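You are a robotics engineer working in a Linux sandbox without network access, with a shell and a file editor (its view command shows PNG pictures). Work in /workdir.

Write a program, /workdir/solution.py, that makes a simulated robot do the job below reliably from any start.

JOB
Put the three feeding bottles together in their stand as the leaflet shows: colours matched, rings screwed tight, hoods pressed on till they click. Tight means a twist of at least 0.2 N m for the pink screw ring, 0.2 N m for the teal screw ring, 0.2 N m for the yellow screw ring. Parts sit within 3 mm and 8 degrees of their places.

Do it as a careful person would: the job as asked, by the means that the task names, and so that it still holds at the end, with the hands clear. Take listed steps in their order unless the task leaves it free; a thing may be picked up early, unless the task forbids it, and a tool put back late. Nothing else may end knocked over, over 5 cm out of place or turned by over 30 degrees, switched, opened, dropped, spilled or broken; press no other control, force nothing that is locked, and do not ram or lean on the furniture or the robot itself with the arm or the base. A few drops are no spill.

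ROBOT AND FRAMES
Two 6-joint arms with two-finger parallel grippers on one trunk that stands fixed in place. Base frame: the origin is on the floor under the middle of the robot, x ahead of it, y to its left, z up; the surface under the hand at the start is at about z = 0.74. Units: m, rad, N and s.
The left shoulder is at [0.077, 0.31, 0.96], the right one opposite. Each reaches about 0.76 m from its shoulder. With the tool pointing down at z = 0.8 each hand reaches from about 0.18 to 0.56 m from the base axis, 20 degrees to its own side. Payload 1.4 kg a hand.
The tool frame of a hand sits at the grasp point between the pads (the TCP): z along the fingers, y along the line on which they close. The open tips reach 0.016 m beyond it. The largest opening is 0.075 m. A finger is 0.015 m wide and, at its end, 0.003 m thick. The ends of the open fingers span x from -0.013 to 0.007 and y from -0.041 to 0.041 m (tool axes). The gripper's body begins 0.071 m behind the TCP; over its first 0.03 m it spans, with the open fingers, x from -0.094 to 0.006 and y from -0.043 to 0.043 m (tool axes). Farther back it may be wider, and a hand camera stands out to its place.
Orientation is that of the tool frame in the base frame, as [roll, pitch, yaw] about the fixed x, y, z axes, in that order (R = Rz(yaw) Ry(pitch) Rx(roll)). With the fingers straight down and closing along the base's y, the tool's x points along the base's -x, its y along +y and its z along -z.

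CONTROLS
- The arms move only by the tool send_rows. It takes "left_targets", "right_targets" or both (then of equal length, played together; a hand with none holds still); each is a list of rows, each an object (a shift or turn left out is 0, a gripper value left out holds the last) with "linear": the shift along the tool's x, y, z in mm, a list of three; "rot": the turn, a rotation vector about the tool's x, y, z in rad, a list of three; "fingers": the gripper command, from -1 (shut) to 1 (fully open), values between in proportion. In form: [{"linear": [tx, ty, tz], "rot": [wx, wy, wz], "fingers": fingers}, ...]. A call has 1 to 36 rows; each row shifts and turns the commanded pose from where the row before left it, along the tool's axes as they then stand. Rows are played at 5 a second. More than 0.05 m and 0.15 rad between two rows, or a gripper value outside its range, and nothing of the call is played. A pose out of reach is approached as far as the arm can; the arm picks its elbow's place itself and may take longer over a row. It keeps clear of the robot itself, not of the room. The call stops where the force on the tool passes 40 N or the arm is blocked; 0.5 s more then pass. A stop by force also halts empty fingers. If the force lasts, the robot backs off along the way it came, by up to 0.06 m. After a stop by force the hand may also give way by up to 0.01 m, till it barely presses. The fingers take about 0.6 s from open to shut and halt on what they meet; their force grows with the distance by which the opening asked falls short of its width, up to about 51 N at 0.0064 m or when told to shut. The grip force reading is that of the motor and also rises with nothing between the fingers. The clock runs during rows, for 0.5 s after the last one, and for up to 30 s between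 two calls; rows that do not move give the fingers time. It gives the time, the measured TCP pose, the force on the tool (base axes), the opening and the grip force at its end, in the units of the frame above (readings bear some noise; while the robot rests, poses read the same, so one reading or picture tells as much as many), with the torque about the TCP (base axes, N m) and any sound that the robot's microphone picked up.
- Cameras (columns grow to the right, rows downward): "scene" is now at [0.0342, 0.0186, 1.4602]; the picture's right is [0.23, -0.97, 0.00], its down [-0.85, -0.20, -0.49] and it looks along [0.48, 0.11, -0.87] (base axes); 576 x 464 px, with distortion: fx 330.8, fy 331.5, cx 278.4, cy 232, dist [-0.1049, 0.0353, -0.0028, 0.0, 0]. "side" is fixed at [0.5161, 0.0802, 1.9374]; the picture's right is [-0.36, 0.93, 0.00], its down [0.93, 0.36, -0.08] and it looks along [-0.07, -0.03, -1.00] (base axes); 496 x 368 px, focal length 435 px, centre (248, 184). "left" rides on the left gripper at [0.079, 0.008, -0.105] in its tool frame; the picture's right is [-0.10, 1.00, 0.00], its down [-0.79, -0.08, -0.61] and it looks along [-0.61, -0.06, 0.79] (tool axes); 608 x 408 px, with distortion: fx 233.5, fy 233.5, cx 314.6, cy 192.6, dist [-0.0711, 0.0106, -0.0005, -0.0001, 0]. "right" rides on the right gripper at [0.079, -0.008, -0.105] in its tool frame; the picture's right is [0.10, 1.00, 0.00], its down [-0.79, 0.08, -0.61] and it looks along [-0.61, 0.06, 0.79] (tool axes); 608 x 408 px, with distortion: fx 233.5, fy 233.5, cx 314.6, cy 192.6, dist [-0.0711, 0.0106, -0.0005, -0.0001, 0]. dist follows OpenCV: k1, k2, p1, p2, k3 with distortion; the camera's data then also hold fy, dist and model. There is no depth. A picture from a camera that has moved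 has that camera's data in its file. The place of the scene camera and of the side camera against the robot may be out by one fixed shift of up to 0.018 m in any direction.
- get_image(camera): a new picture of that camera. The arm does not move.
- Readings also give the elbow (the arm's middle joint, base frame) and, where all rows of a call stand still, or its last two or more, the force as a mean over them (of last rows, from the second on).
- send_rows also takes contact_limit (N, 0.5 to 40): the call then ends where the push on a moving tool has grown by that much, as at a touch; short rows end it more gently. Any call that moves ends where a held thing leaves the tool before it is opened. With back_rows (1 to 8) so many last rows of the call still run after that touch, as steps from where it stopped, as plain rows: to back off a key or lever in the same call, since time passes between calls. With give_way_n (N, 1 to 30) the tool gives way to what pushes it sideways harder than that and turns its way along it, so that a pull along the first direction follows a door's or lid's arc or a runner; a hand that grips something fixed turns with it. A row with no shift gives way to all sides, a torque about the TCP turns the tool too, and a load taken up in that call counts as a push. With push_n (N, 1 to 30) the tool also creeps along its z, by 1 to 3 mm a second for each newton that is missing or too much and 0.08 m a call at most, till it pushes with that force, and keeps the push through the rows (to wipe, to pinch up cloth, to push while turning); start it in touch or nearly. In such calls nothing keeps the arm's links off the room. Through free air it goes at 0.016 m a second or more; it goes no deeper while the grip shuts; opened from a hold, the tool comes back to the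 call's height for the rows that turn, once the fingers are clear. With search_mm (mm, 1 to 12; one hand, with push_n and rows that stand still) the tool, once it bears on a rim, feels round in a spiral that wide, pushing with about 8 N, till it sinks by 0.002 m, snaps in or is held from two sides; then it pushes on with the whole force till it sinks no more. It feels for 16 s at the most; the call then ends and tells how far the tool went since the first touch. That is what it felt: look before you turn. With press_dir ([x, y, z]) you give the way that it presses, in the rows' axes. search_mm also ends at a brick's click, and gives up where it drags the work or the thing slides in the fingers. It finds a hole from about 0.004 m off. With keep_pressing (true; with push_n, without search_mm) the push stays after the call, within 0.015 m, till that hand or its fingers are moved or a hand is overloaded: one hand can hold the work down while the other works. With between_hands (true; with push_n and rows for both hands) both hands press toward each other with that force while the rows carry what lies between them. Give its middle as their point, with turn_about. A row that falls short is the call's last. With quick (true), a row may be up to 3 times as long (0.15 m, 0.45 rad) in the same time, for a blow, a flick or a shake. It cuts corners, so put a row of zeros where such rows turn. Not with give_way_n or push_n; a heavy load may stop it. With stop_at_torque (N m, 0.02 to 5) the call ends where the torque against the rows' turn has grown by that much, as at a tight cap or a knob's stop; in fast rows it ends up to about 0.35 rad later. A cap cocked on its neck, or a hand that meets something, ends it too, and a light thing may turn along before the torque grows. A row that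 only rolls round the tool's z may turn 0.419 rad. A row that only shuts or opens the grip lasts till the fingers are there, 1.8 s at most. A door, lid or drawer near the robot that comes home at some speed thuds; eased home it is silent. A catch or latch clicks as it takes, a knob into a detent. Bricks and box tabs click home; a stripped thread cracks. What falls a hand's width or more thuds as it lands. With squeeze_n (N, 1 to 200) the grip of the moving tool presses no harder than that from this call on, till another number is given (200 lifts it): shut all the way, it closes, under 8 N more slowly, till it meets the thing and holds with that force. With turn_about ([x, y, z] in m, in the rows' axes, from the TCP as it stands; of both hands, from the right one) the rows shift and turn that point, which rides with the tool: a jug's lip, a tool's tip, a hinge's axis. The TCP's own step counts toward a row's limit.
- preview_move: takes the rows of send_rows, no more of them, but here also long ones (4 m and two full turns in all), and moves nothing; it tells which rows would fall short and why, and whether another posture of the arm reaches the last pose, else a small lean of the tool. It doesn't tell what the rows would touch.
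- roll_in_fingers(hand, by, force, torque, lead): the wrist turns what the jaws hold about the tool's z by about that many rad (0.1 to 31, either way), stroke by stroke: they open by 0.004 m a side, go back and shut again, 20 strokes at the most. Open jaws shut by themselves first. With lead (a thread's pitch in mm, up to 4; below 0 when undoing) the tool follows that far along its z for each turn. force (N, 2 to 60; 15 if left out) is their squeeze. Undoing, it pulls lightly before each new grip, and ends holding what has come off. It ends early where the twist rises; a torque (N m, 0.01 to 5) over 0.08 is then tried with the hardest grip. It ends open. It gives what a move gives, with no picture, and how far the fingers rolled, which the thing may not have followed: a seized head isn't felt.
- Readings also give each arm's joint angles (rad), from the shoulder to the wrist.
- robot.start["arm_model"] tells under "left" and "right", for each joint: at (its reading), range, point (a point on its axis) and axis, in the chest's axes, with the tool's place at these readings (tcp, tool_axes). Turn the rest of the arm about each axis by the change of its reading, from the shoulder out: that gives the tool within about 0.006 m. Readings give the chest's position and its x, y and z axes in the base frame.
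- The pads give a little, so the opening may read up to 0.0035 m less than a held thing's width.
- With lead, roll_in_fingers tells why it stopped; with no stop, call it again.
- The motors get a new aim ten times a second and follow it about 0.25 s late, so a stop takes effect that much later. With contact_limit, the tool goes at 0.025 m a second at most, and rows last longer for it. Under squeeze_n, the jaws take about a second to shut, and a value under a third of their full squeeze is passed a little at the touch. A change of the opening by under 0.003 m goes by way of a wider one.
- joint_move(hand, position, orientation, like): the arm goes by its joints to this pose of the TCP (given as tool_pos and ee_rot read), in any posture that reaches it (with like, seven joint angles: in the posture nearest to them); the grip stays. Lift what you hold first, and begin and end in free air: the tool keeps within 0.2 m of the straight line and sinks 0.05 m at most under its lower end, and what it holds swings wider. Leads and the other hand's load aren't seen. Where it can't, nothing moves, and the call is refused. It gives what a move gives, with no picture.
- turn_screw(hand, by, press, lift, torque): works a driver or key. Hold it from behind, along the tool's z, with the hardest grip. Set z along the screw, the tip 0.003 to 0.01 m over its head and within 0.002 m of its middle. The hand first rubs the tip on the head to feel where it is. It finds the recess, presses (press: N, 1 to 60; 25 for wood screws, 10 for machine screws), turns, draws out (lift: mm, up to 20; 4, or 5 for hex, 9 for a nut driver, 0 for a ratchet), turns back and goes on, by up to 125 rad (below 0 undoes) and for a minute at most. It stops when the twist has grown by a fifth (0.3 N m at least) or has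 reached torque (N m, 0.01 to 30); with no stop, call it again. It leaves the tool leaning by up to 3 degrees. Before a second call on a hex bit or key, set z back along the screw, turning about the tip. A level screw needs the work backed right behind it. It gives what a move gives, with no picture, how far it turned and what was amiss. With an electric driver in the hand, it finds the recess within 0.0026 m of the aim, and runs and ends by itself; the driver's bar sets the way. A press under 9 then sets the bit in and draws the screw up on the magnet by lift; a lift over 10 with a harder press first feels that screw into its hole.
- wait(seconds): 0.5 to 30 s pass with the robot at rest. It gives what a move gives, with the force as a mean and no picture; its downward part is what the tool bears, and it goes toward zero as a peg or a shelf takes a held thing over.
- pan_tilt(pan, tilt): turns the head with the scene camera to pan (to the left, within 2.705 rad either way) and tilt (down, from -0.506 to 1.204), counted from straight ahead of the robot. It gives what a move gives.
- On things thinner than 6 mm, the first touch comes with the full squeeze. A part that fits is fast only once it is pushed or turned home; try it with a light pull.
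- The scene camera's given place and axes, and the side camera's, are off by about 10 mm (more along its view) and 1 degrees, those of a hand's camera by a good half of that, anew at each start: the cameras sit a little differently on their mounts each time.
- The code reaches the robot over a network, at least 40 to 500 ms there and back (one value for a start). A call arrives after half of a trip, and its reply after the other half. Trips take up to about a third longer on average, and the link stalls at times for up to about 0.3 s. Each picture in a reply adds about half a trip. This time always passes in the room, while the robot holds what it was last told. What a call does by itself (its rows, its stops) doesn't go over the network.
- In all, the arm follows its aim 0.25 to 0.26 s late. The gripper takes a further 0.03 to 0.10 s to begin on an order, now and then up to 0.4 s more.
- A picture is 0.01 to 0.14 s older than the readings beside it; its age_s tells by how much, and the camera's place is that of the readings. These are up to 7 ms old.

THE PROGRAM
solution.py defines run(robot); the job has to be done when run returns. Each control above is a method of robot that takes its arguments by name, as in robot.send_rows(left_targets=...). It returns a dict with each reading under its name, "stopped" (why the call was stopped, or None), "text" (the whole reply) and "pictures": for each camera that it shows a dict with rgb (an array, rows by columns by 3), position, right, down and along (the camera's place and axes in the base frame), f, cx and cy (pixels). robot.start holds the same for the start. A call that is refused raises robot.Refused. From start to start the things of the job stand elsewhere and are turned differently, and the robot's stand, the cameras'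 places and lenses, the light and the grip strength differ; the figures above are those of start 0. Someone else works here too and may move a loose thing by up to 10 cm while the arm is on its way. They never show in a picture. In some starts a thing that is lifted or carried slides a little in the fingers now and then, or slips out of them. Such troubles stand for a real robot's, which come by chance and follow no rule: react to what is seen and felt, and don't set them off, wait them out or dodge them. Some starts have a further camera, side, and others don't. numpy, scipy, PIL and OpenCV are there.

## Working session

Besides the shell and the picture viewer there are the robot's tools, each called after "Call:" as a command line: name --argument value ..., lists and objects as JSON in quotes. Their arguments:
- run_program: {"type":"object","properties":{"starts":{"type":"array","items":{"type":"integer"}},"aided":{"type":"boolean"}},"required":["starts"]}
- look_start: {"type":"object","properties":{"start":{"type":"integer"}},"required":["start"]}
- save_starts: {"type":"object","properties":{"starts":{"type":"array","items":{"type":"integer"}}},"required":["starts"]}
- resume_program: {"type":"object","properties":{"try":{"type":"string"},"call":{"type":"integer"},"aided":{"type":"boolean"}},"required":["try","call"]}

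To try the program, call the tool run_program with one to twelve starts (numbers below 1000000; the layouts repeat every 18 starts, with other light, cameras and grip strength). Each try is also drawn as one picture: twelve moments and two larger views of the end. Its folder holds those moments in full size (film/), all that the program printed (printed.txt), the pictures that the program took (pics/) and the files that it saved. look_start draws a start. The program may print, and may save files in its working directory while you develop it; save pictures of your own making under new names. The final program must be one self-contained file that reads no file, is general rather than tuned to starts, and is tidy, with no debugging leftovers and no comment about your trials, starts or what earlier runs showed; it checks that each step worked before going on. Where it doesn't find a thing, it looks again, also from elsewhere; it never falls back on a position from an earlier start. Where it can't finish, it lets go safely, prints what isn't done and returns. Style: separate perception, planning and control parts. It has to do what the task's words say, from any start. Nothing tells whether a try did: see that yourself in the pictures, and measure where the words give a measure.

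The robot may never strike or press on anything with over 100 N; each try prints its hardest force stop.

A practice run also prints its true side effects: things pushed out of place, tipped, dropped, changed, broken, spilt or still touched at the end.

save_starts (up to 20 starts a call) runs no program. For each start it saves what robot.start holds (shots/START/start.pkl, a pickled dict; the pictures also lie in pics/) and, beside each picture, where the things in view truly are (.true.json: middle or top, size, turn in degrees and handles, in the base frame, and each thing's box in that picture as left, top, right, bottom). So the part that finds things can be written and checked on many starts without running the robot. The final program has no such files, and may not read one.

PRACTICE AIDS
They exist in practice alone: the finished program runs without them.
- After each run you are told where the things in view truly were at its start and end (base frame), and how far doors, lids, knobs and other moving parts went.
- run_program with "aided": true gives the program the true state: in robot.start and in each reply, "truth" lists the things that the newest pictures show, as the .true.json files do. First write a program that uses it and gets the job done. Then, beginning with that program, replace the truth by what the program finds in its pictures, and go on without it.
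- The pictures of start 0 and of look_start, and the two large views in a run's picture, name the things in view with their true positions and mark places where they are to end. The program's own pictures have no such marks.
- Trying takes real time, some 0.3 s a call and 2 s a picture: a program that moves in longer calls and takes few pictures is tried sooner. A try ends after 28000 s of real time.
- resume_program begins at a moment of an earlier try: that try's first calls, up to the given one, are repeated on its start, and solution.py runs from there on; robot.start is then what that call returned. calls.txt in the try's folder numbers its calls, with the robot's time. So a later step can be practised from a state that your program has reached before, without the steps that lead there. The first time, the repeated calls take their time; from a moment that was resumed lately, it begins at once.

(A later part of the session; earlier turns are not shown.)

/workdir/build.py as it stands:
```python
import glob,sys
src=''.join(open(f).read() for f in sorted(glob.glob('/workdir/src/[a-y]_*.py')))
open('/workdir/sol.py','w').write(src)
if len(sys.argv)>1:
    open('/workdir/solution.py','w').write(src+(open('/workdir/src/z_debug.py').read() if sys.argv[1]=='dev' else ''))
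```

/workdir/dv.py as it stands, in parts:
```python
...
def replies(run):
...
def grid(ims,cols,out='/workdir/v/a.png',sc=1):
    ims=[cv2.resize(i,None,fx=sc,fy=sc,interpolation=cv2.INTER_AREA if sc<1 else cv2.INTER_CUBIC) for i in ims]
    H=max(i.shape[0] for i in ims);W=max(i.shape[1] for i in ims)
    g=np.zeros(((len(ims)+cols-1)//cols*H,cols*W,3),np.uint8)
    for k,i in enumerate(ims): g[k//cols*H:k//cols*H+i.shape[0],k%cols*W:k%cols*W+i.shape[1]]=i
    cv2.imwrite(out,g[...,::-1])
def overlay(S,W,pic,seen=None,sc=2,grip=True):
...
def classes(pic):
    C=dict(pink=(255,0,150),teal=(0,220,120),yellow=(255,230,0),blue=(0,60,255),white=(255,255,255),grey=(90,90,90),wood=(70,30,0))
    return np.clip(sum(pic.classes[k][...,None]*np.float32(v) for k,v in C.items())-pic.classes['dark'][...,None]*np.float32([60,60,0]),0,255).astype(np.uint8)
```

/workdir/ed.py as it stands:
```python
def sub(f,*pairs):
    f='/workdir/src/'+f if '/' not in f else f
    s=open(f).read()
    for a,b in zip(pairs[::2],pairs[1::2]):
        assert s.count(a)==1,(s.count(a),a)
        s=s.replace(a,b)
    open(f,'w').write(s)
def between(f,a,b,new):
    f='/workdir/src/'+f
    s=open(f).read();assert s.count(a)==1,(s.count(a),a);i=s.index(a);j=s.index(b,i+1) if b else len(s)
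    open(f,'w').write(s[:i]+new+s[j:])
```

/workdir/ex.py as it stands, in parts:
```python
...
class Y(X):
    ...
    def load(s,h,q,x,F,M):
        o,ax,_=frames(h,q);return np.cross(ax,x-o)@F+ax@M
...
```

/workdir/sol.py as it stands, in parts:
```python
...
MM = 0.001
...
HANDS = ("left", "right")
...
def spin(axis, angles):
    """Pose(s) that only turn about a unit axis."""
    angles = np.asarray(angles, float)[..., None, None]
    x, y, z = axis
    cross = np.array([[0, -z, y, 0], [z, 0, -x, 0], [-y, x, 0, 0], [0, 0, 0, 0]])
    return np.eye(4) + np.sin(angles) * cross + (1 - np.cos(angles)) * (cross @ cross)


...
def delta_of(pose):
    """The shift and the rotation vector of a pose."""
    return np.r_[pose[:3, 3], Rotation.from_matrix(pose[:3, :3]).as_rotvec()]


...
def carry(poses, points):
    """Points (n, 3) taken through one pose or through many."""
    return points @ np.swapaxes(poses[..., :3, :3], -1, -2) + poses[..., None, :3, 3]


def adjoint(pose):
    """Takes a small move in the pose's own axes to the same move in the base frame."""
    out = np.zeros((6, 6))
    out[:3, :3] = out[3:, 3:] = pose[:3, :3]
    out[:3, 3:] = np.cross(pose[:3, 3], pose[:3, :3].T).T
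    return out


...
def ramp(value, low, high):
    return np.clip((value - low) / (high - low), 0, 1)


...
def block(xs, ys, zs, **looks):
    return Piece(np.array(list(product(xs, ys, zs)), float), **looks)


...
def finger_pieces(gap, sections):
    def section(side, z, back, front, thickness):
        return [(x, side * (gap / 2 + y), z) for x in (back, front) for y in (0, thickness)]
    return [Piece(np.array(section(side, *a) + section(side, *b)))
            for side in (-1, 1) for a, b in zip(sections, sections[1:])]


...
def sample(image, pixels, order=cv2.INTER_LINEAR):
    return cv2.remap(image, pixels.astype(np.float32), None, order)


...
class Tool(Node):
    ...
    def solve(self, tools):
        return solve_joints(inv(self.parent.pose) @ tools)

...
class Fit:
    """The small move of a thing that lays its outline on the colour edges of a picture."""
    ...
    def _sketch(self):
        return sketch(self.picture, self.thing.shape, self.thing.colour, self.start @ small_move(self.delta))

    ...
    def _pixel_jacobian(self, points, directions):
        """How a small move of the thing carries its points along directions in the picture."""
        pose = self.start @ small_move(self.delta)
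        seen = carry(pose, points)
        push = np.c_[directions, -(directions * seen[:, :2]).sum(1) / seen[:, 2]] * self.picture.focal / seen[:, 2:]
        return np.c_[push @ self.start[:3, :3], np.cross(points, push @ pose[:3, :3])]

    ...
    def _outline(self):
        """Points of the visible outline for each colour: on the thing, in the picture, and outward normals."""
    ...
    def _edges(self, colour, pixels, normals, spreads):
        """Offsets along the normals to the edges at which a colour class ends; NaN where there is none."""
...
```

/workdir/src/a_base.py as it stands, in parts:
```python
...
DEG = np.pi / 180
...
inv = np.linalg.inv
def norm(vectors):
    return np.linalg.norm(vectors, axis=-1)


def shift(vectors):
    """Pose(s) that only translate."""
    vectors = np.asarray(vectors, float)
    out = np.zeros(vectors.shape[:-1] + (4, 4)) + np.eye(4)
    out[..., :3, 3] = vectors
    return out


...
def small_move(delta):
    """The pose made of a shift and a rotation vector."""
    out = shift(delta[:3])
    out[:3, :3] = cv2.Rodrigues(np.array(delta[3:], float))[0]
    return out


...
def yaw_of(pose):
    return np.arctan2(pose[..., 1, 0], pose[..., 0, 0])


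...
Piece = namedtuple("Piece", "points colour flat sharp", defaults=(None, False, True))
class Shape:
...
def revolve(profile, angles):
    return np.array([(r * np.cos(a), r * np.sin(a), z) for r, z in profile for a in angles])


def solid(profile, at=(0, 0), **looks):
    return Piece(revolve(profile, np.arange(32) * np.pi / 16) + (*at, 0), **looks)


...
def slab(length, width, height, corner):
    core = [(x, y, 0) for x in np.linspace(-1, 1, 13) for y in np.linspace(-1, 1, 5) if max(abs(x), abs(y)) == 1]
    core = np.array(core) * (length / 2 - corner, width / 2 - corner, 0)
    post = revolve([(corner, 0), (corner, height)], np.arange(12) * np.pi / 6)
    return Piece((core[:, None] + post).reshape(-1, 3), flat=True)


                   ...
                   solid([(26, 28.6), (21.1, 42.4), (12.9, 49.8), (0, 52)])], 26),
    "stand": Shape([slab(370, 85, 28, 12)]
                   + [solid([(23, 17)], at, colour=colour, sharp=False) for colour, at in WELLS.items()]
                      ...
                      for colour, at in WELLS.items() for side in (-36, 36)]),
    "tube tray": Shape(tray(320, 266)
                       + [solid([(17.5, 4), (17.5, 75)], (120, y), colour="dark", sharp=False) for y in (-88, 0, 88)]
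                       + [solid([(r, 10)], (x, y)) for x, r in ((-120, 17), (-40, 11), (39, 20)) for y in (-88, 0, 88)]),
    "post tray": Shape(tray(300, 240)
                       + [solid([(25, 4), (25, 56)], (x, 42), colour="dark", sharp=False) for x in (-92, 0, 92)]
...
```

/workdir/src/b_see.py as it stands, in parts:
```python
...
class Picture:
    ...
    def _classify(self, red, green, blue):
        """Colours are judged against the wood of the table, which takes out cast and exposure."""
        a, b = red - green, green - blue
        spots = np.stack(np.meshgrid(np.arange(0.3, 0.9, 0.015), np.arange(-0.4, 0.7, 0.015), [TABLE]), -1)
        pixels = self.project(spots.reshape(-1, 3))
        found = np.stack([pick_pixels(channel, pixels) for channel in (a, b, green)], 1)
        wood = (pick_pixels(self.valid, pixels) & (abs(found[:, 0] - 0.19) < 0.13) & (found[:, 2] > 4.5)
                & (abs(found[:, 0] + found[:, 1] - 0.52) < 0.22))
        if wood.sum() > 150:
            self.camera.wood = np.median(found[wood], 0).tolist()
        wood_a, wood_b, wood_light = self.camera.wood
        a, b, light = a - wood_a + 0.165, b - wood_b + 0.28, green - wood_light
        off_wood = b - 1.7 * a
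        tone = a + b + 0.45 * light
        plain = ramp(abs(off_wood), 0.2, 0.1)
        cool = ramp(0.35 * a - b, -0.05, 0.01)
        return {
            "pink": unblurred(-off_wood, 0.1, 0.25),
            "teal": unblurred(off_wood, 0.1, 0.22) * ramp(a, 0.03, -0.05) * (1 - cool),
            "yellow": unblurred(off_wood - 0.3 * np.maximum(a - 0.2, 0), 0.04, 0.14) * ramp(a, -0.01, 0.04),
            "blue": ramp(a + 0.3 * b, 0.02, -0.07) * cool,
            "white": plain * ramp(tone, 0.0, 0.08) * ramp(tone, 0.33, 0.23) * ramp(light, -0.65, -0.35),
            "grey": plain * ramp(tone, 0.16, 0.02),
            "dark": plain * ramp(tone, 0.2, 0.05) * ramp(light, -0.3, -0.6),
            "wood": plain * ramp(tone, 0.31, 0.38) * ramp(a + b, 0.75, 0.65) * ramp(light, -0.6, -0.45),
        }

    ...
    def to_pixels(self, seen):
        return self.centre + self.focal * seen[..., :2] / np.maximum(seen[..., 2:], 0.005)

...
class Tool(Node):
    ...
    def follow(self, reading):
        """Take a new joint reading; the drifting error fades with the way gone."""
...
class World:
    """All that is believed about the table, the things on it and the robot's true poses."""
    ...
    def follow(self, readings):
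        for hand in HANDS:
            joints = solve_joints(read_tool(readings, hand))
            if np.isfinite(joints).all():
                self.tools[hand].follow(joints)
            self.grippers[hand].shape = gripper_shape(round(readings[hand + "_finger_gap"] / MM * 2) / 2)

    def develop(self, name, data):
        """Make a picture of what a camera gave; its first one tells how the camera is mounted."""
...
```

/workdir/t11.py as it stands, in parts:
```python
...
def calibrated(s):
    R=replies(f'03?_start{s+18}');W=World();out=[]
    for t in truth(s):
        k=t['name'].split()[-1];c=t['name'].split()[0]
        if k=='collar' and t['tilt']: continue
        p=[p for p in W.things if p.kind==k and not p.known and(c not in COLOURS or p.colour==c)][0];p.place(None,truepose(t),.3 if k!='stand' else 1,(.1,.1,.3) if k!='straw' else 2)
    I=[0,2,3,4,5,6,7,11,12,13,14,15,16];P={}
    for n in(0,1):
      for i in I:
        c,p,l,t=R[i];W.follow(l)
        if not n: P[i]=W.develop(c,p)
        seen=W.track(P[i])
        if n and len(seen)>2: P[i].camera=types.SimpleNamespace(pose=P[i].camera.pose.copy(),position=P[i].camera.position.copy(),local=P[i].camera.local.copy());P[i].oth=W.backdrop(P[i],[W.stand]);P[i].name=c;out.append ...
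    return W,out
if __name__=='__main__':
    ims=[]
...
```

View /workdir/v/a.png

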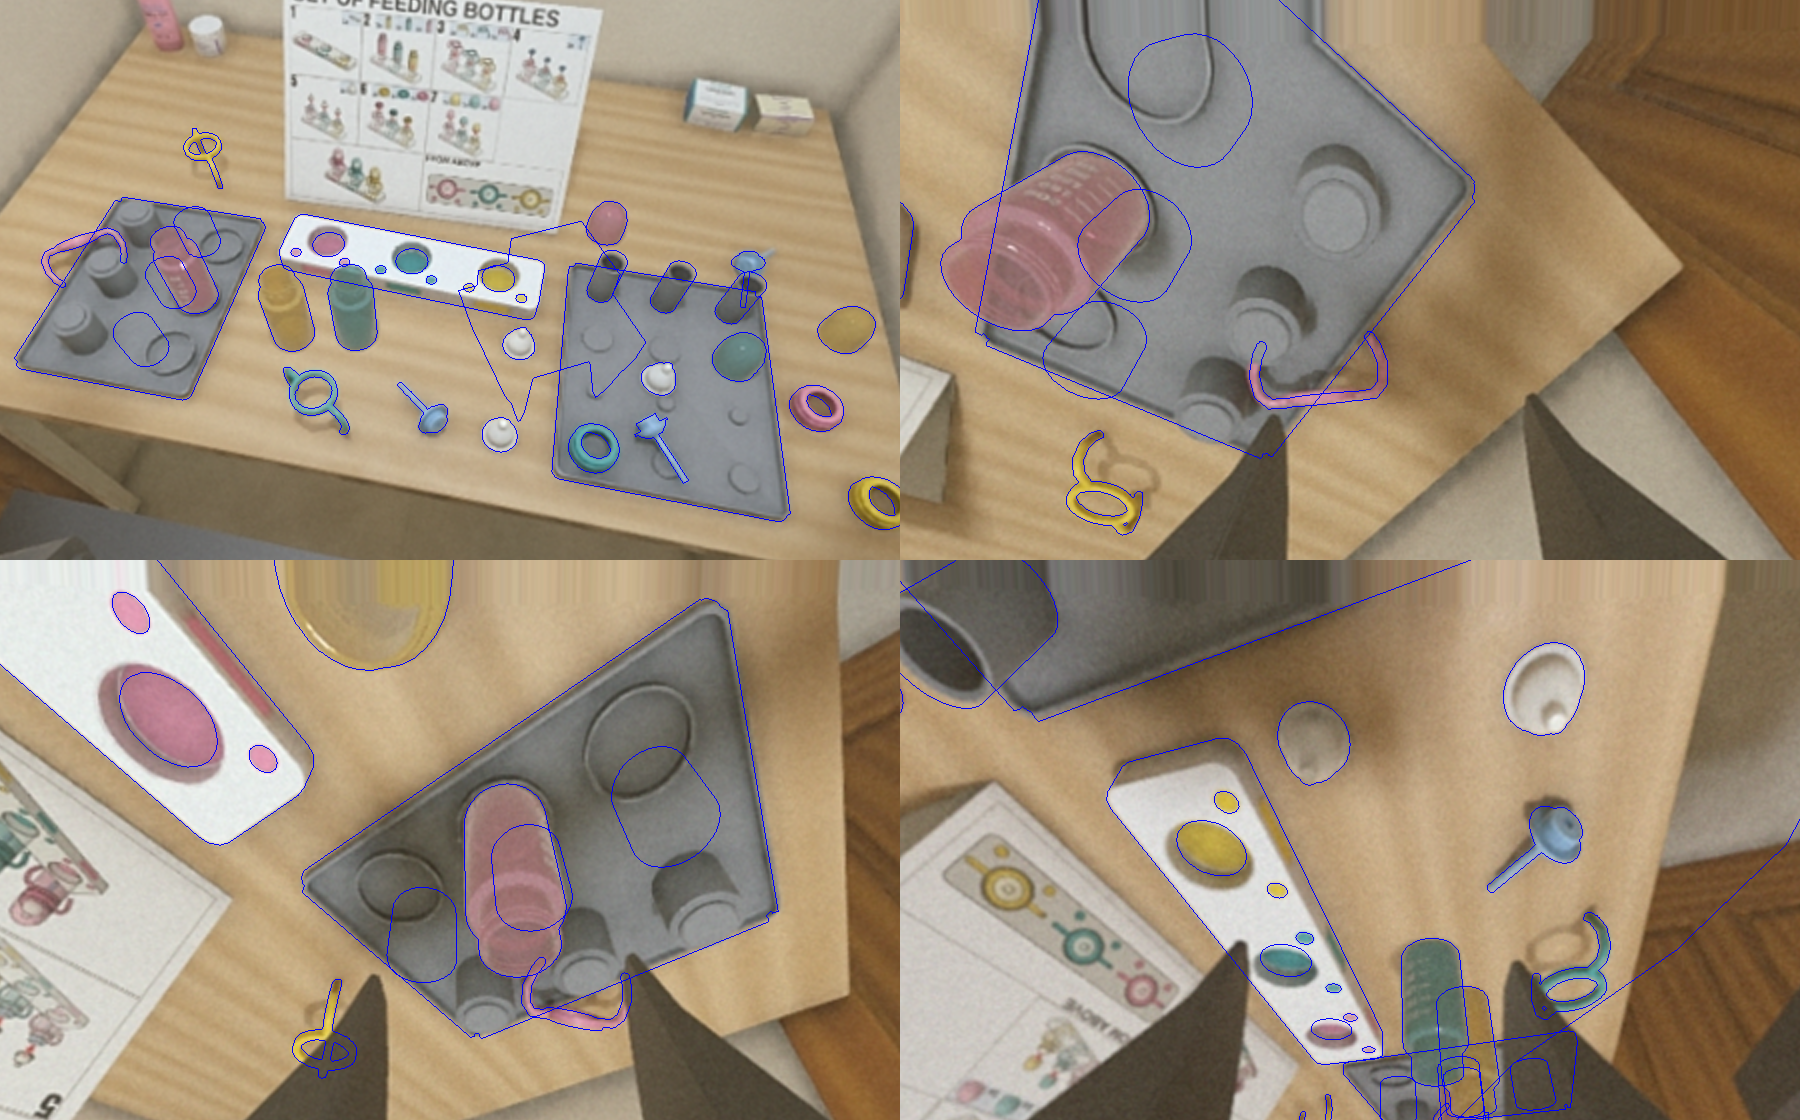

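```bash
cd /workdir && cat > t12.py <<'E'
from t11 import *
from scipy.optimize import least_squares
from scipy.spatial import cKDTree
def outl(pic,shape,colour,pose,oth):
    f=Fit.__new__(Fit);f.picture=pic;f.thing=types.SimpleNamespace(shape=shape,colour=colour);f.others=oth;f.start=inv(pic.camera.pose)@pose;f.delta=np.zeros(6)
    return f,list(f._outline())
def fitshape(name,build,x0,data,colour,gate,free=True,its=(4,2,1.2,1)):
    x=np.array(x0,float);n=len(x);poses=[d[0].copy() for d in data]
    for sp in its:
        rows=[];off=[];sh=build(x);shs=[build(x+.5*e) for e in np.eye(n)]
        for k,(_,P) in enumerate(data):
            for pic in P:
              for g,(s0,*s1) in enumerate(zip(sh,*shs)):
                f,O=outl(pic,s0,colour,poses[k],pic.oth)
                for c,pts,px,nr in O:
                    if gate: d=f._edges(c,px,nr,np.full(len(px),sp))
                    else:
                        st=np.arange(-2*sp,2*sp+.1,.25);G=norm(np.gradient(sample(pic.lab,px[:,None]+st[:,None]*nr[:,None],cv2.INTER_CUBIC),axis=1));i=G.argmax(1);d=np.where((i>0)&(i<len(st)-1)&(G.max(1)>.4),st[i],np.nan)
                    J=np.zeros((len(px),n+3*len(data)));Jp=f._pixel_jacobian(pts,nr);J[:,n+3*k:n+3*k+3]=Jp[:,[0,1,5]]*(1e-3 if free else 0)
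                    own=[p for p in f._sketch() if p.sharp];A=np.concatenate([p.points for p in own]);B=np.concatenate([np.roll(p.points,-1,0) for p in own]);T=cKDTree(s0.points);ia,ib=T.query(A)[1],T.query(B)[1]
                    t=np.clip(((pts[:,None]-A)*(B-A)).sum(2)/(norm(B-A)**2+1e-15),0,1);e=norm(A+t[...,None]*(B-A)-pts[:,None]).argmin(1);t=t[np.arange(len(e)),e][:,None]
                    for j in range(n): D=(s1[j].points-s0.points)*2;J[:,j]=(Jp[:,:3]*(D[ia[e]]*(1-t)+D[ib[e]]*t)).sum(1)
                    ok=np.isfinite(d);rows.append(J[ok]);off.append(d[ok])
        J=np.concatenate(rows);d=np.concatenate(off);z=np.zeros(J.shape[1])
        for _ in range(10): w=1/(1+((d-J@z)/(sp/2))**2);z=np.linalg.solve(J.T@(J*w[:,None])+np.eye(len(z))*.1,J.T@(w*d))
        x+=z[:n]
        for k in range(len(data)): a=z[n+3*k:n+3*k+3]*1e-3;poses[k]=poses[k]@small_move([a[0],a[1],0,0,0,a[2]])
    print(name,x.round(1),len(d),'res %.2f'%np.median(abs(d-J@z)),[np.r_[p[:2,3]*1000,yaw_of(p)/DEG].round().tolist() for p in poses] if free else '');return poses
if __name__=='__main__':
    C={s:calibrated(s) for s in(14,2,13,12)};P=[C[s][1] for s in C]
    def tr(x):
        l,w,h,c=x;o=revolve([(c,0)],np.arange(13)*np.pi/6)[[0,1,2,3,3,4,5,6,6,7,8,9,9,10,11,12]]+np.repeat([(1,1,0),(-1,1,0),(-1,-1,0),(1,-1,0)],4,0)*(l/2-c,w/2-c,0)
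        return [Shape([slab(l,w,h,c)])]
    A=fitshape('tube tray',tr,[320,266,11,10],[(shift([x,y,.74]),p) for (x,y),p in zip([(.432,-.223),(.432,-.173),(.482,-.223),(.432,-.173)],P)],'grey',1)
    B=fitshape('post tray',tr,[300,240,11,10],[(shift([x,y,.74]),p) for (x,y),p in zip([(.43,.465),(.43,.515),(.48,.465),(.43,.515)],P)],'grey',1)
    fitshape('tubes',lambda x:[Shape([solid([(x[0],4),(x[0],x[1])],(x[2],k*x[3]))]) for k in(-1,0,1)],[17.5,72,120,88],list(zip(A,P)),'grey',0,0)
    fitshape('posts',lambda x:[Shape([solid([(x[0],4),(x[0],x[1])],(k*x[2],x[3])),solid([(x[4],40),(x[4],x[5])],(k*x[2],x[3]))]) for k in(-1,0,1)],[25,54,92,45,20,64],list(zip(B,P)),'grey',0,0)
    fitshape('rings',lambda x:[Shape([solid([(x[0],4),(x[0],x[1])],(k*x[2],x[3]))]) for k in(-1,0,1)],[32,14,92,-72],list(zip(B,P)),'grey',0,0)
    for r,a in((17,-120),(11,-40),(20,39)): fitshape('bumps',lambda x:[Shape([solid([(x[0],4),(x[0],x[1])],(x[2],k*88))]) for k in(-1,0,1)],[r,10,a],list(zip(A,P)),'grey',0,0,(2,1))
    fitshape('stand',lambda x:[Shape([Piece(slab(x[0],x[1],0,x[3]).points+Z*x[2],flat=True)])],[370,85,28,12],[(C[s][0].stand.pose,C[s][1]) for s in C],'white',1)
E
python3 - <<'E'
from ed import *
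sub('a_base.py','[slab(370, 85, 28, 12)]','[Piece(slab(370, 85, 0, 12).points + 28 * Z, flat=True)]')
E
export OPENBLAS_NUM_THREADS=1; time python3 t12.py
cat > t13.py <<'E'
from t11 import *
W,P=calibrated(14)
grid([cv2.resize(P[i].rgb,None,fx=1.4,fy=1.4) for i in(0,3)],2);pickle.dump([(P[i].camera.pose,P[i].focal,P[i].centre) for i in(0,3)],open('v/c.pkl','wb'))
E
python3 t13.py
```

```text
tube tray [318.5 264.7  11.4  11.3] 4925 res 0.32 [[429.0, -223.0, 0.0], [430.0, -173.0, 0.0], [480.0, -223.0, 0.0], [429.0, -173.0, 0.0]]
post tray [298.5 233.7  11.5   9.5] 2826 res 0.32 [[429.0, 461.0, -0.0], [429.0, 510.0, -0.0], [479.0, 461.0, -0.0], [430.0, 511.0, -0.0]]
tubes [ 17.3  66.7 120.2  87.9] 3258 res 0.26 
posts [25.6 53.5 92.1 46.6 25.2 54. ] 1925 res 0.30 
rings [ 30.   10.5  91.6 -70.4] 1688 res 0.49 
bumps [  15.6    9.2 -117.4] 937 res 0.41 
bumps [  8.7   9.3 -37.6] 699 res 0.50 
bumps [18.7  9.1 41. ] 1254 res 0.60 
stand [370.3  85.   27.6  12.1] 3850 res 0.11 [[455.0, 125.0, -90.0], [455.0, 175.0, -90.0], [505.0, 125.0, -90.0], [455.0, 175.0, -90.0]]
real	0m25.825s
user	0m20.287s
sys	0m1.009s
```

View /workdir/v/a.png

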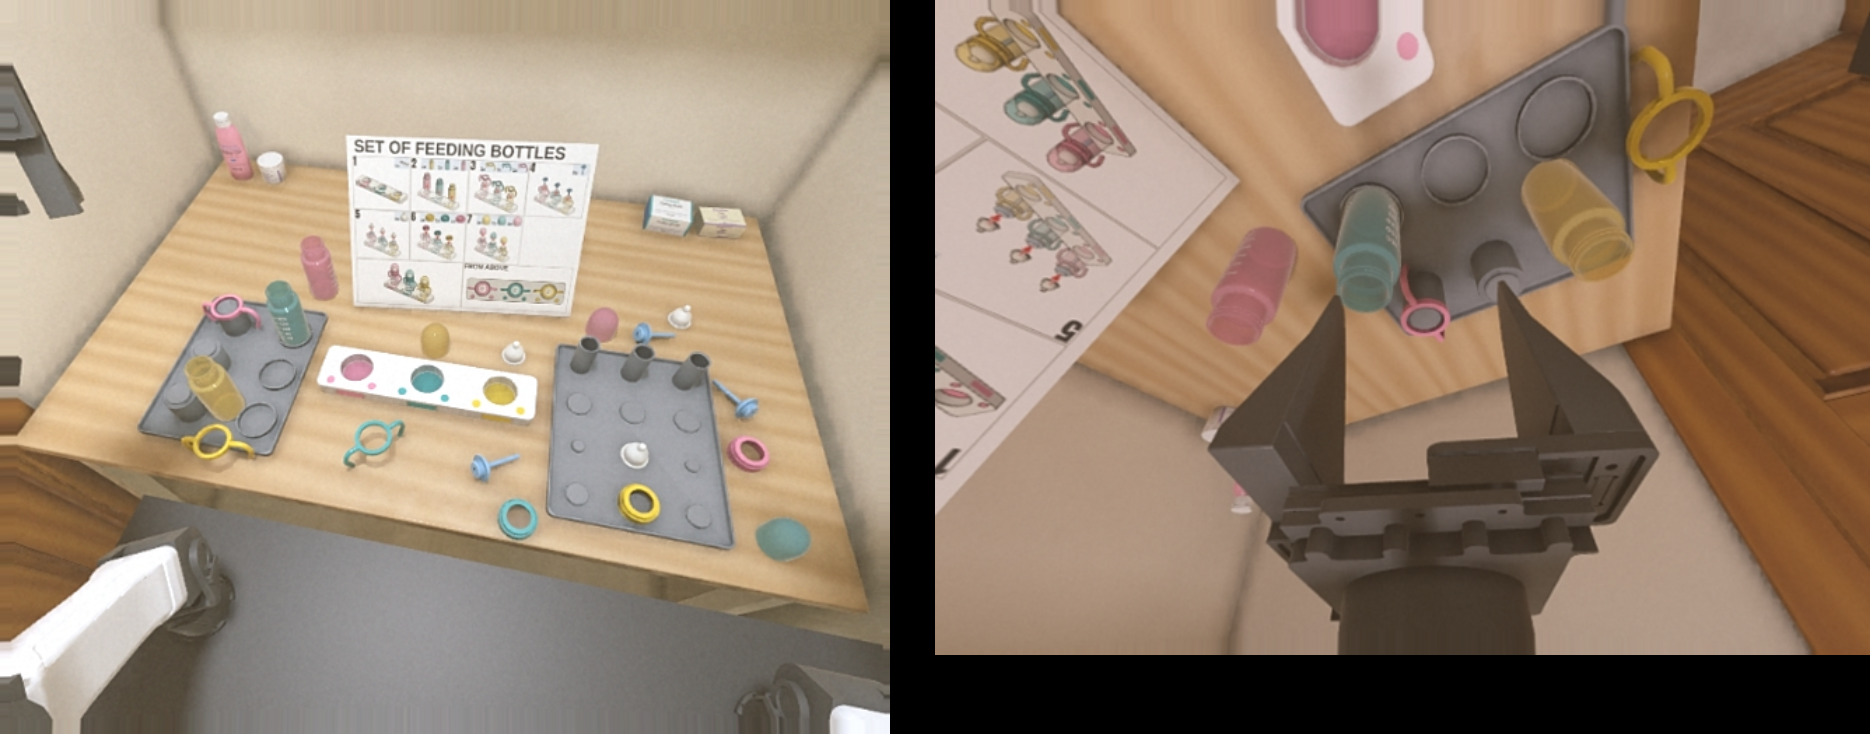

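```bash
cd /workdir && export OPENBLAS_NUM_THREADS=1; python3 - <<'E'
from t11 import *
from scipy.optimize import least_squares
C=pickle.load(open('v/c.pkl','rb'))
def f(x):
    T=shift([x[0],x[1],.74])@spin(Z,x[2])@spin(Y,x[3]);P=carry(T,np.array([[0,x[4],0],[0,-x[4],0],[0,x[4],x[5]],[0,-x[4],x[5]]]));r=[]
    for (E,F,c),U in zip(C,([(353,306),(571,316),(347,135),(599,144)],[(304,181)])):
        s=carry(inv(E),P[:len(U)]);r+=list((c+F*s[:,:2]/s[:,2:]-((np.array(U)+.5)/1.4-.5)).ravel())
    return r
r=least_squares(f,[.62,.1,0,.3,.2,.3]);print(r.x,r.fun)
from ed import *
sub('b_see.py','''"dark": plain * ramp(tone, 0.2, 0.05) * ramp(light, -0.3, -0.6),''','''"dark": ramp(light, -0.15, -0.45),''')
E
cat > t14.py <<'E'
from t12 import *
ims=[];D=[]
for s in range(18):
    R=replies(f'03?_start{s+18}')
    for I in((1,8,9),(10,17,18)):
        W=World();P=[]
        for i in I:
            c,p,l,t=R[i];W.follow(l);pic=W.develop(c,p);pic.gap=l[c+'_finger_gap']*1000;L=pic.lab[...,0];pic.classes={'dark':ramp(L/np.median(L[200:260]),.85,.65)};P.append(pic)
        D.append((c,pic.camera.local.copy(),P))
print([p.gap for p in P])
for h in HANDS:
    for k in(0,1):
        for side in(-1,1):
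            g=np.stack(np.meshgrid(np.arange(-100,20,.4),[0],np.arange(30,-70,-.4)),-1)[0].transpose(1,0,2)
            c,T,P=[d for d in D if d[0]==h][14];pic=P[k];im=sample(pic.rgb,pic.to_pixels(carry(inv(T),(g+[0,side*pic.gap/2,0])*MM)))
tips=[]
for c,T,P in D:
    A=[];b=[]
    for pic in P:
        for side in(-1,1):
            u=pic.to_pixels(carry(inv(T),np.array([[0,side*(pic.gap/2+1),16]])*MM))[0].astype(int)
            m=pic.classes['dark'][u[1]-30:u[1]+40,u[0]-25:u[0]+26]>.5;lab,_=ndimage.label(ndimage.binary_opening(m,np.ones((2,2))));m=lab==np.bincount(lab[-1][lab[-1]>0]).argmax();r=m.any(1).argmax()
            px=np.array([u[0]-25+np.flatnonzero(m[r]).mean(),u[1]-30+r-.5]);d=T[:3,:3]@np.r_[(px-pic.centre)/pic.focal,1];d/=norm(d);M=np.eye(3)-np.outer(d,d);A.append(M);b.append(M@(T[:3,3]/MM-[0,side*(pic.gap/2+1),0]))
    tips.append(np.linalg.lstsq(np.concatenate(A),np.concatenate(b),rcond=None)[0])
tips=np.array(tips);print(tips.mean(0),np.median(tips,0),tips.std(0),tips.min(0),tips.max(0))
for c,T,P in D:
    for p in P: p.camera=None
pickle.dump((D,tips),open('/tmp/fing.pkl','wb'))
E
python3 t14.py
```

```text
[0.6422 0.0935 0.1209 0.547  0.2127 0.302 ] [ 0.5593 -0.6825 -0.0806  0.0254  0.0733  0.1404  0.0725 -0.1289  0.3935 -0.0697]
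[75.0, 55.0, 38.1]
[11.1201 -1.4562 12.8516] [10.3663 -2.5827 10.3144] [ 8.438   4.0255 11.8966] [ -6.6785  -8.1159 -10.0244] [25.1515  6.6606 50.4962]
```

```bash
cd /workdir && export OPENBLAS_NUM_THREADS=1; cat > t15.py <<'E'
from t12 import *
D,tips=pickle.load(open('/tmp/fing.pkl','rb'))
ZS=[16,12,-6,-24,-42]
def build(x,gap):
    F=[(z+x[11],x[i],x[10],x[5+i]) for i,z in enumerate(ZS)]
    body=finger_pieces(gap,[F[-1],(-62,-96,8,25)])+[block((-94,6),(-46,46),(-84,-56))]
    return Shape(finger_pieces(gap,F)+[p._replace(sharp=False) for p in body])
x=np.array([3,-3,-16,-38,-68,2,3,7,14,22,7,0.]);n=len(x);M=[]
for c,T,P in D:
    pic=P[0];pic.camera=types.SimpleNamespace(pose=T)
    th=types.SimpleNamespace(shape=build(x,pic.gap),colour='dark',pose=np.eye(4),kind='g');A=adjoint(T)
    f=Fit(pic,th,[],A@np.diag([.006]*3+[.01]*3)**2@A.T);M.append(inv(small_move(f.delta))@T)
for sp in(4,3,2,1.5,1,1):
    N=n+6*len(D);H=np.zeros((N,N));g=np.zeros(N);res=[]
    for k,(c,T,P) in enumerate(D):
        idx=np.r_[:n,n+6*k:n+6*k+6]
        for pic in P:
            pic.camera=types.SimpleNamespace(pose=M[k]);s0=build(x,pic.gap);f,O=outl(pic,s0,'dark',np.eye(4),[])
            for c,pts,px,nr in O:
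                d=f._edges(c,px,nr,np.full(len(px),sp));J=np.zeros((len(px),n+6));Jp=f._pixel_jacobian(pts,nr);J[:,n:]=-Jp@adjoint(M[k])
                own=[p for p in f._sketch() if p.sharp];A=np.concatenate([p.points for p in own]);B=np.concatenate([np.roll(p.points,-1,0) for p in own]);K=cKDTree(s0.points[:64]);ia,ib=K.query(A)[1],K.query(B)[1]
                t=np.clip(((pts[:,None]-A)*(B-A)).sum(2)/(norm(B-A)**2+1e-15),0,1);e=norm(A+t[...,None]*(B-A)-pts[:,None]).argmin(1);t=t[np.arange(len(e)),e][:,None]
                for j in range(n): E=(build(x+.5*np.eye(n)[j],pic.gap).points-s0.points)*2;J[:,j]=(Jp[:,:3]*(E[ia[e]]*(1-t)+E[ib[e]]*t)).sum(1)
                ok=np.isfinite(d);J,d=J[ok],d[ok];w=1/(1+(d/(sp/2))**2);H[np.ix_(idx,idx)]+=J.T@(J*w[:,None]);g[idx]+=J.T@(w*d);res+=list(abs(d))
        Wt=1/np.array([.005]*3+[.01]*3)**2;H[idx[n:],idx[n:]]+=Wt;g[idx[n:]]-=Wt*delta_of(inv(T)@M[k])
    H[range(n),range(n)]+=.02;z=np.linalg.solve(H,g);x+=z[:n];M=[m@small_move(z[n+6*k:n+6*k+6]) for k,m in enumerate(M)]
    print(x.round(1),np.median(res).round(2))
E=np.array([delta_of(inv(d[1])@m) for d,m in zip(D,M)])*1000;print(E[::2].mean(0).round(1),E[1::2].mean(0).round(1),E.std(0).round(1),abs(E).max(0).round(),np.sqrt(np.diag(inv(H)))[:n].round(1))
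ims=[]
for k in(0,9,20):
    pic=D[k][2][0];pic.camera=types.SimpleNamespace(pose=M[k]);W=types.SimpleNamespace(things=[types.SimpleNamespace(shape=build(x,pic.gap),colour='dark',pose=np.eye(4),known=1)]);ims.append(overlay(S,W,pic,grip=0)[320:760,340:1100])
grid(ims,3,sc=.8)
E
python3 t15.py
```

```text
[ -1.   -8.6 -23.2 -32.5 -51.8   2.4   3.5   6.6  13.6  21.8   5.2  -3. ] 0.94
[ -4.7 -10.6 -23.5 -33.6 -50.4   2.3   3.5   6.6  13.8  22.2   4.4  -3.8] 0.43
[ -5.7 -10.4 -23.3 -33.6 -52.1   2.5   3.7   6.7  13.9  22.1   4.7  -3.5] 0.35
[ -5.3 -10.1 -23.  -33.4 -53.9   2.5   3.7   6.6  13.6  21.7   5.2  -3. ] 0.31
[ -5.   -9.8 -22.8 -33.2 -53.9   2.5   3.6   6.5  13.4  21.5   5.6  -2.6] 0.28
[ -4.8  -9.6 -22.6 -33.  -54.4   2.6   3.7   6.6  13.4  21.4   5.8  -2.4] 0.27
[-0.3 -1.5 -1.1 -9.3 -3.4 -0.9] [ -1.1   1.5   1.  -10.7   4.    3.3] [4.  3.6 7.  5.  8.3 6.7] [ 8. 10. 17. 21. 31. 14.] [0.9 0.8 0.8 0.8 4.8 0.1 0.  0.  0.1 0.1 0.8 0.8]
```

View /workdir/v/a.png

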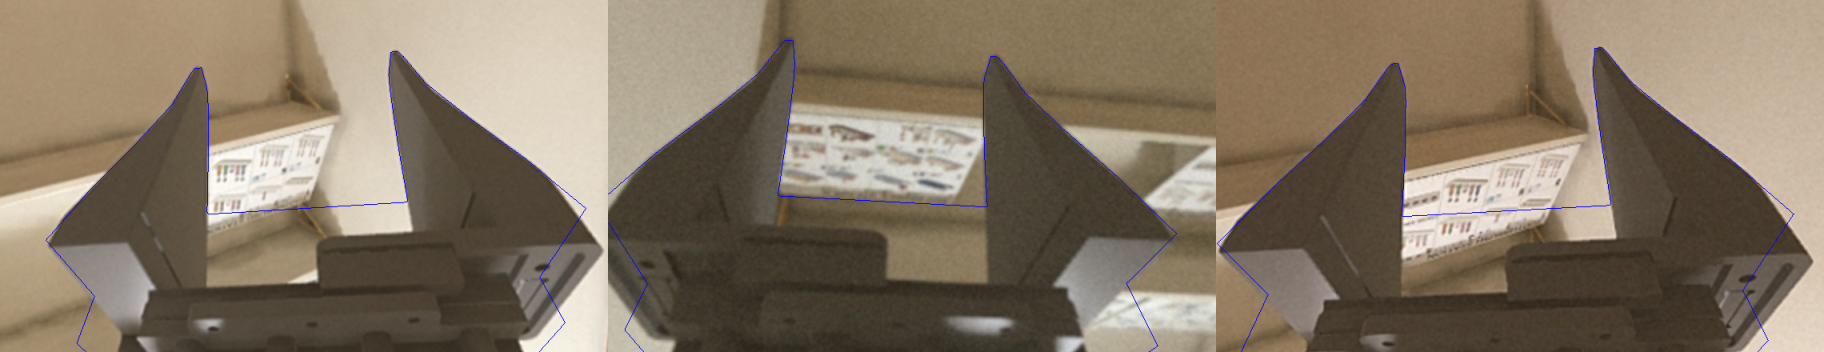

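```bash
cd /workdir && export OPENBLAS_NUM_THREADS=1; python3 - <<'E'
from ed import *
sub('./t15.py','F=[(z+x[11],x[i],x[10],x[5+i]) for i,z in enumerate(ZS)]','F=[(z+x[11]*(i<2)+x[14]*(i==2),x[i],x[10]+x[12]*(16-z)/50,x[5+i]) for i,z in enumerate(ZS)];gap=gap+x[13]',
'x=np.array([3,-3,-16,-38,-68,2,3,7,14,22,7,0.])','x=np.array([-4,-9,-22,-32,-45,2.6,3.7,6.6,12,18,7,-1.,0,0,0])','ZS=[16,12,-6,-24,-42]','ZS=[16,12,-8,-24,-38]','(4,3,2,1.5,1,1)','(3,2,1.5,1.5,1.5,1.5,1.5,1,1,1)','(-84,-56)','(-84,-68)','    print(x.round(1),np','print(x.round(1),np')
E
python3 t15.py
```

```text
[ -4.1  -9.3 -23.2 -32.8 -43.1   2.5   3.6   6.5  12.5  18.6   5.9  -0.    0.5   0.5   0.7] 0.25
[-0.2 -1.7 -1.  -2.9 -3.6  1.2] [-1.2  1.2  1.4 -5.7  3.   2.6] [4.  3.5 7.5 5.3 7.8 5.9] [ 8.  9. 17. 15. 34. 13.] [0.9 0.8 0.8 0.8 0.9 0.1 0.  0.  0.1 0.1 0.8 0.1 0.2 0.1 0.1]
```

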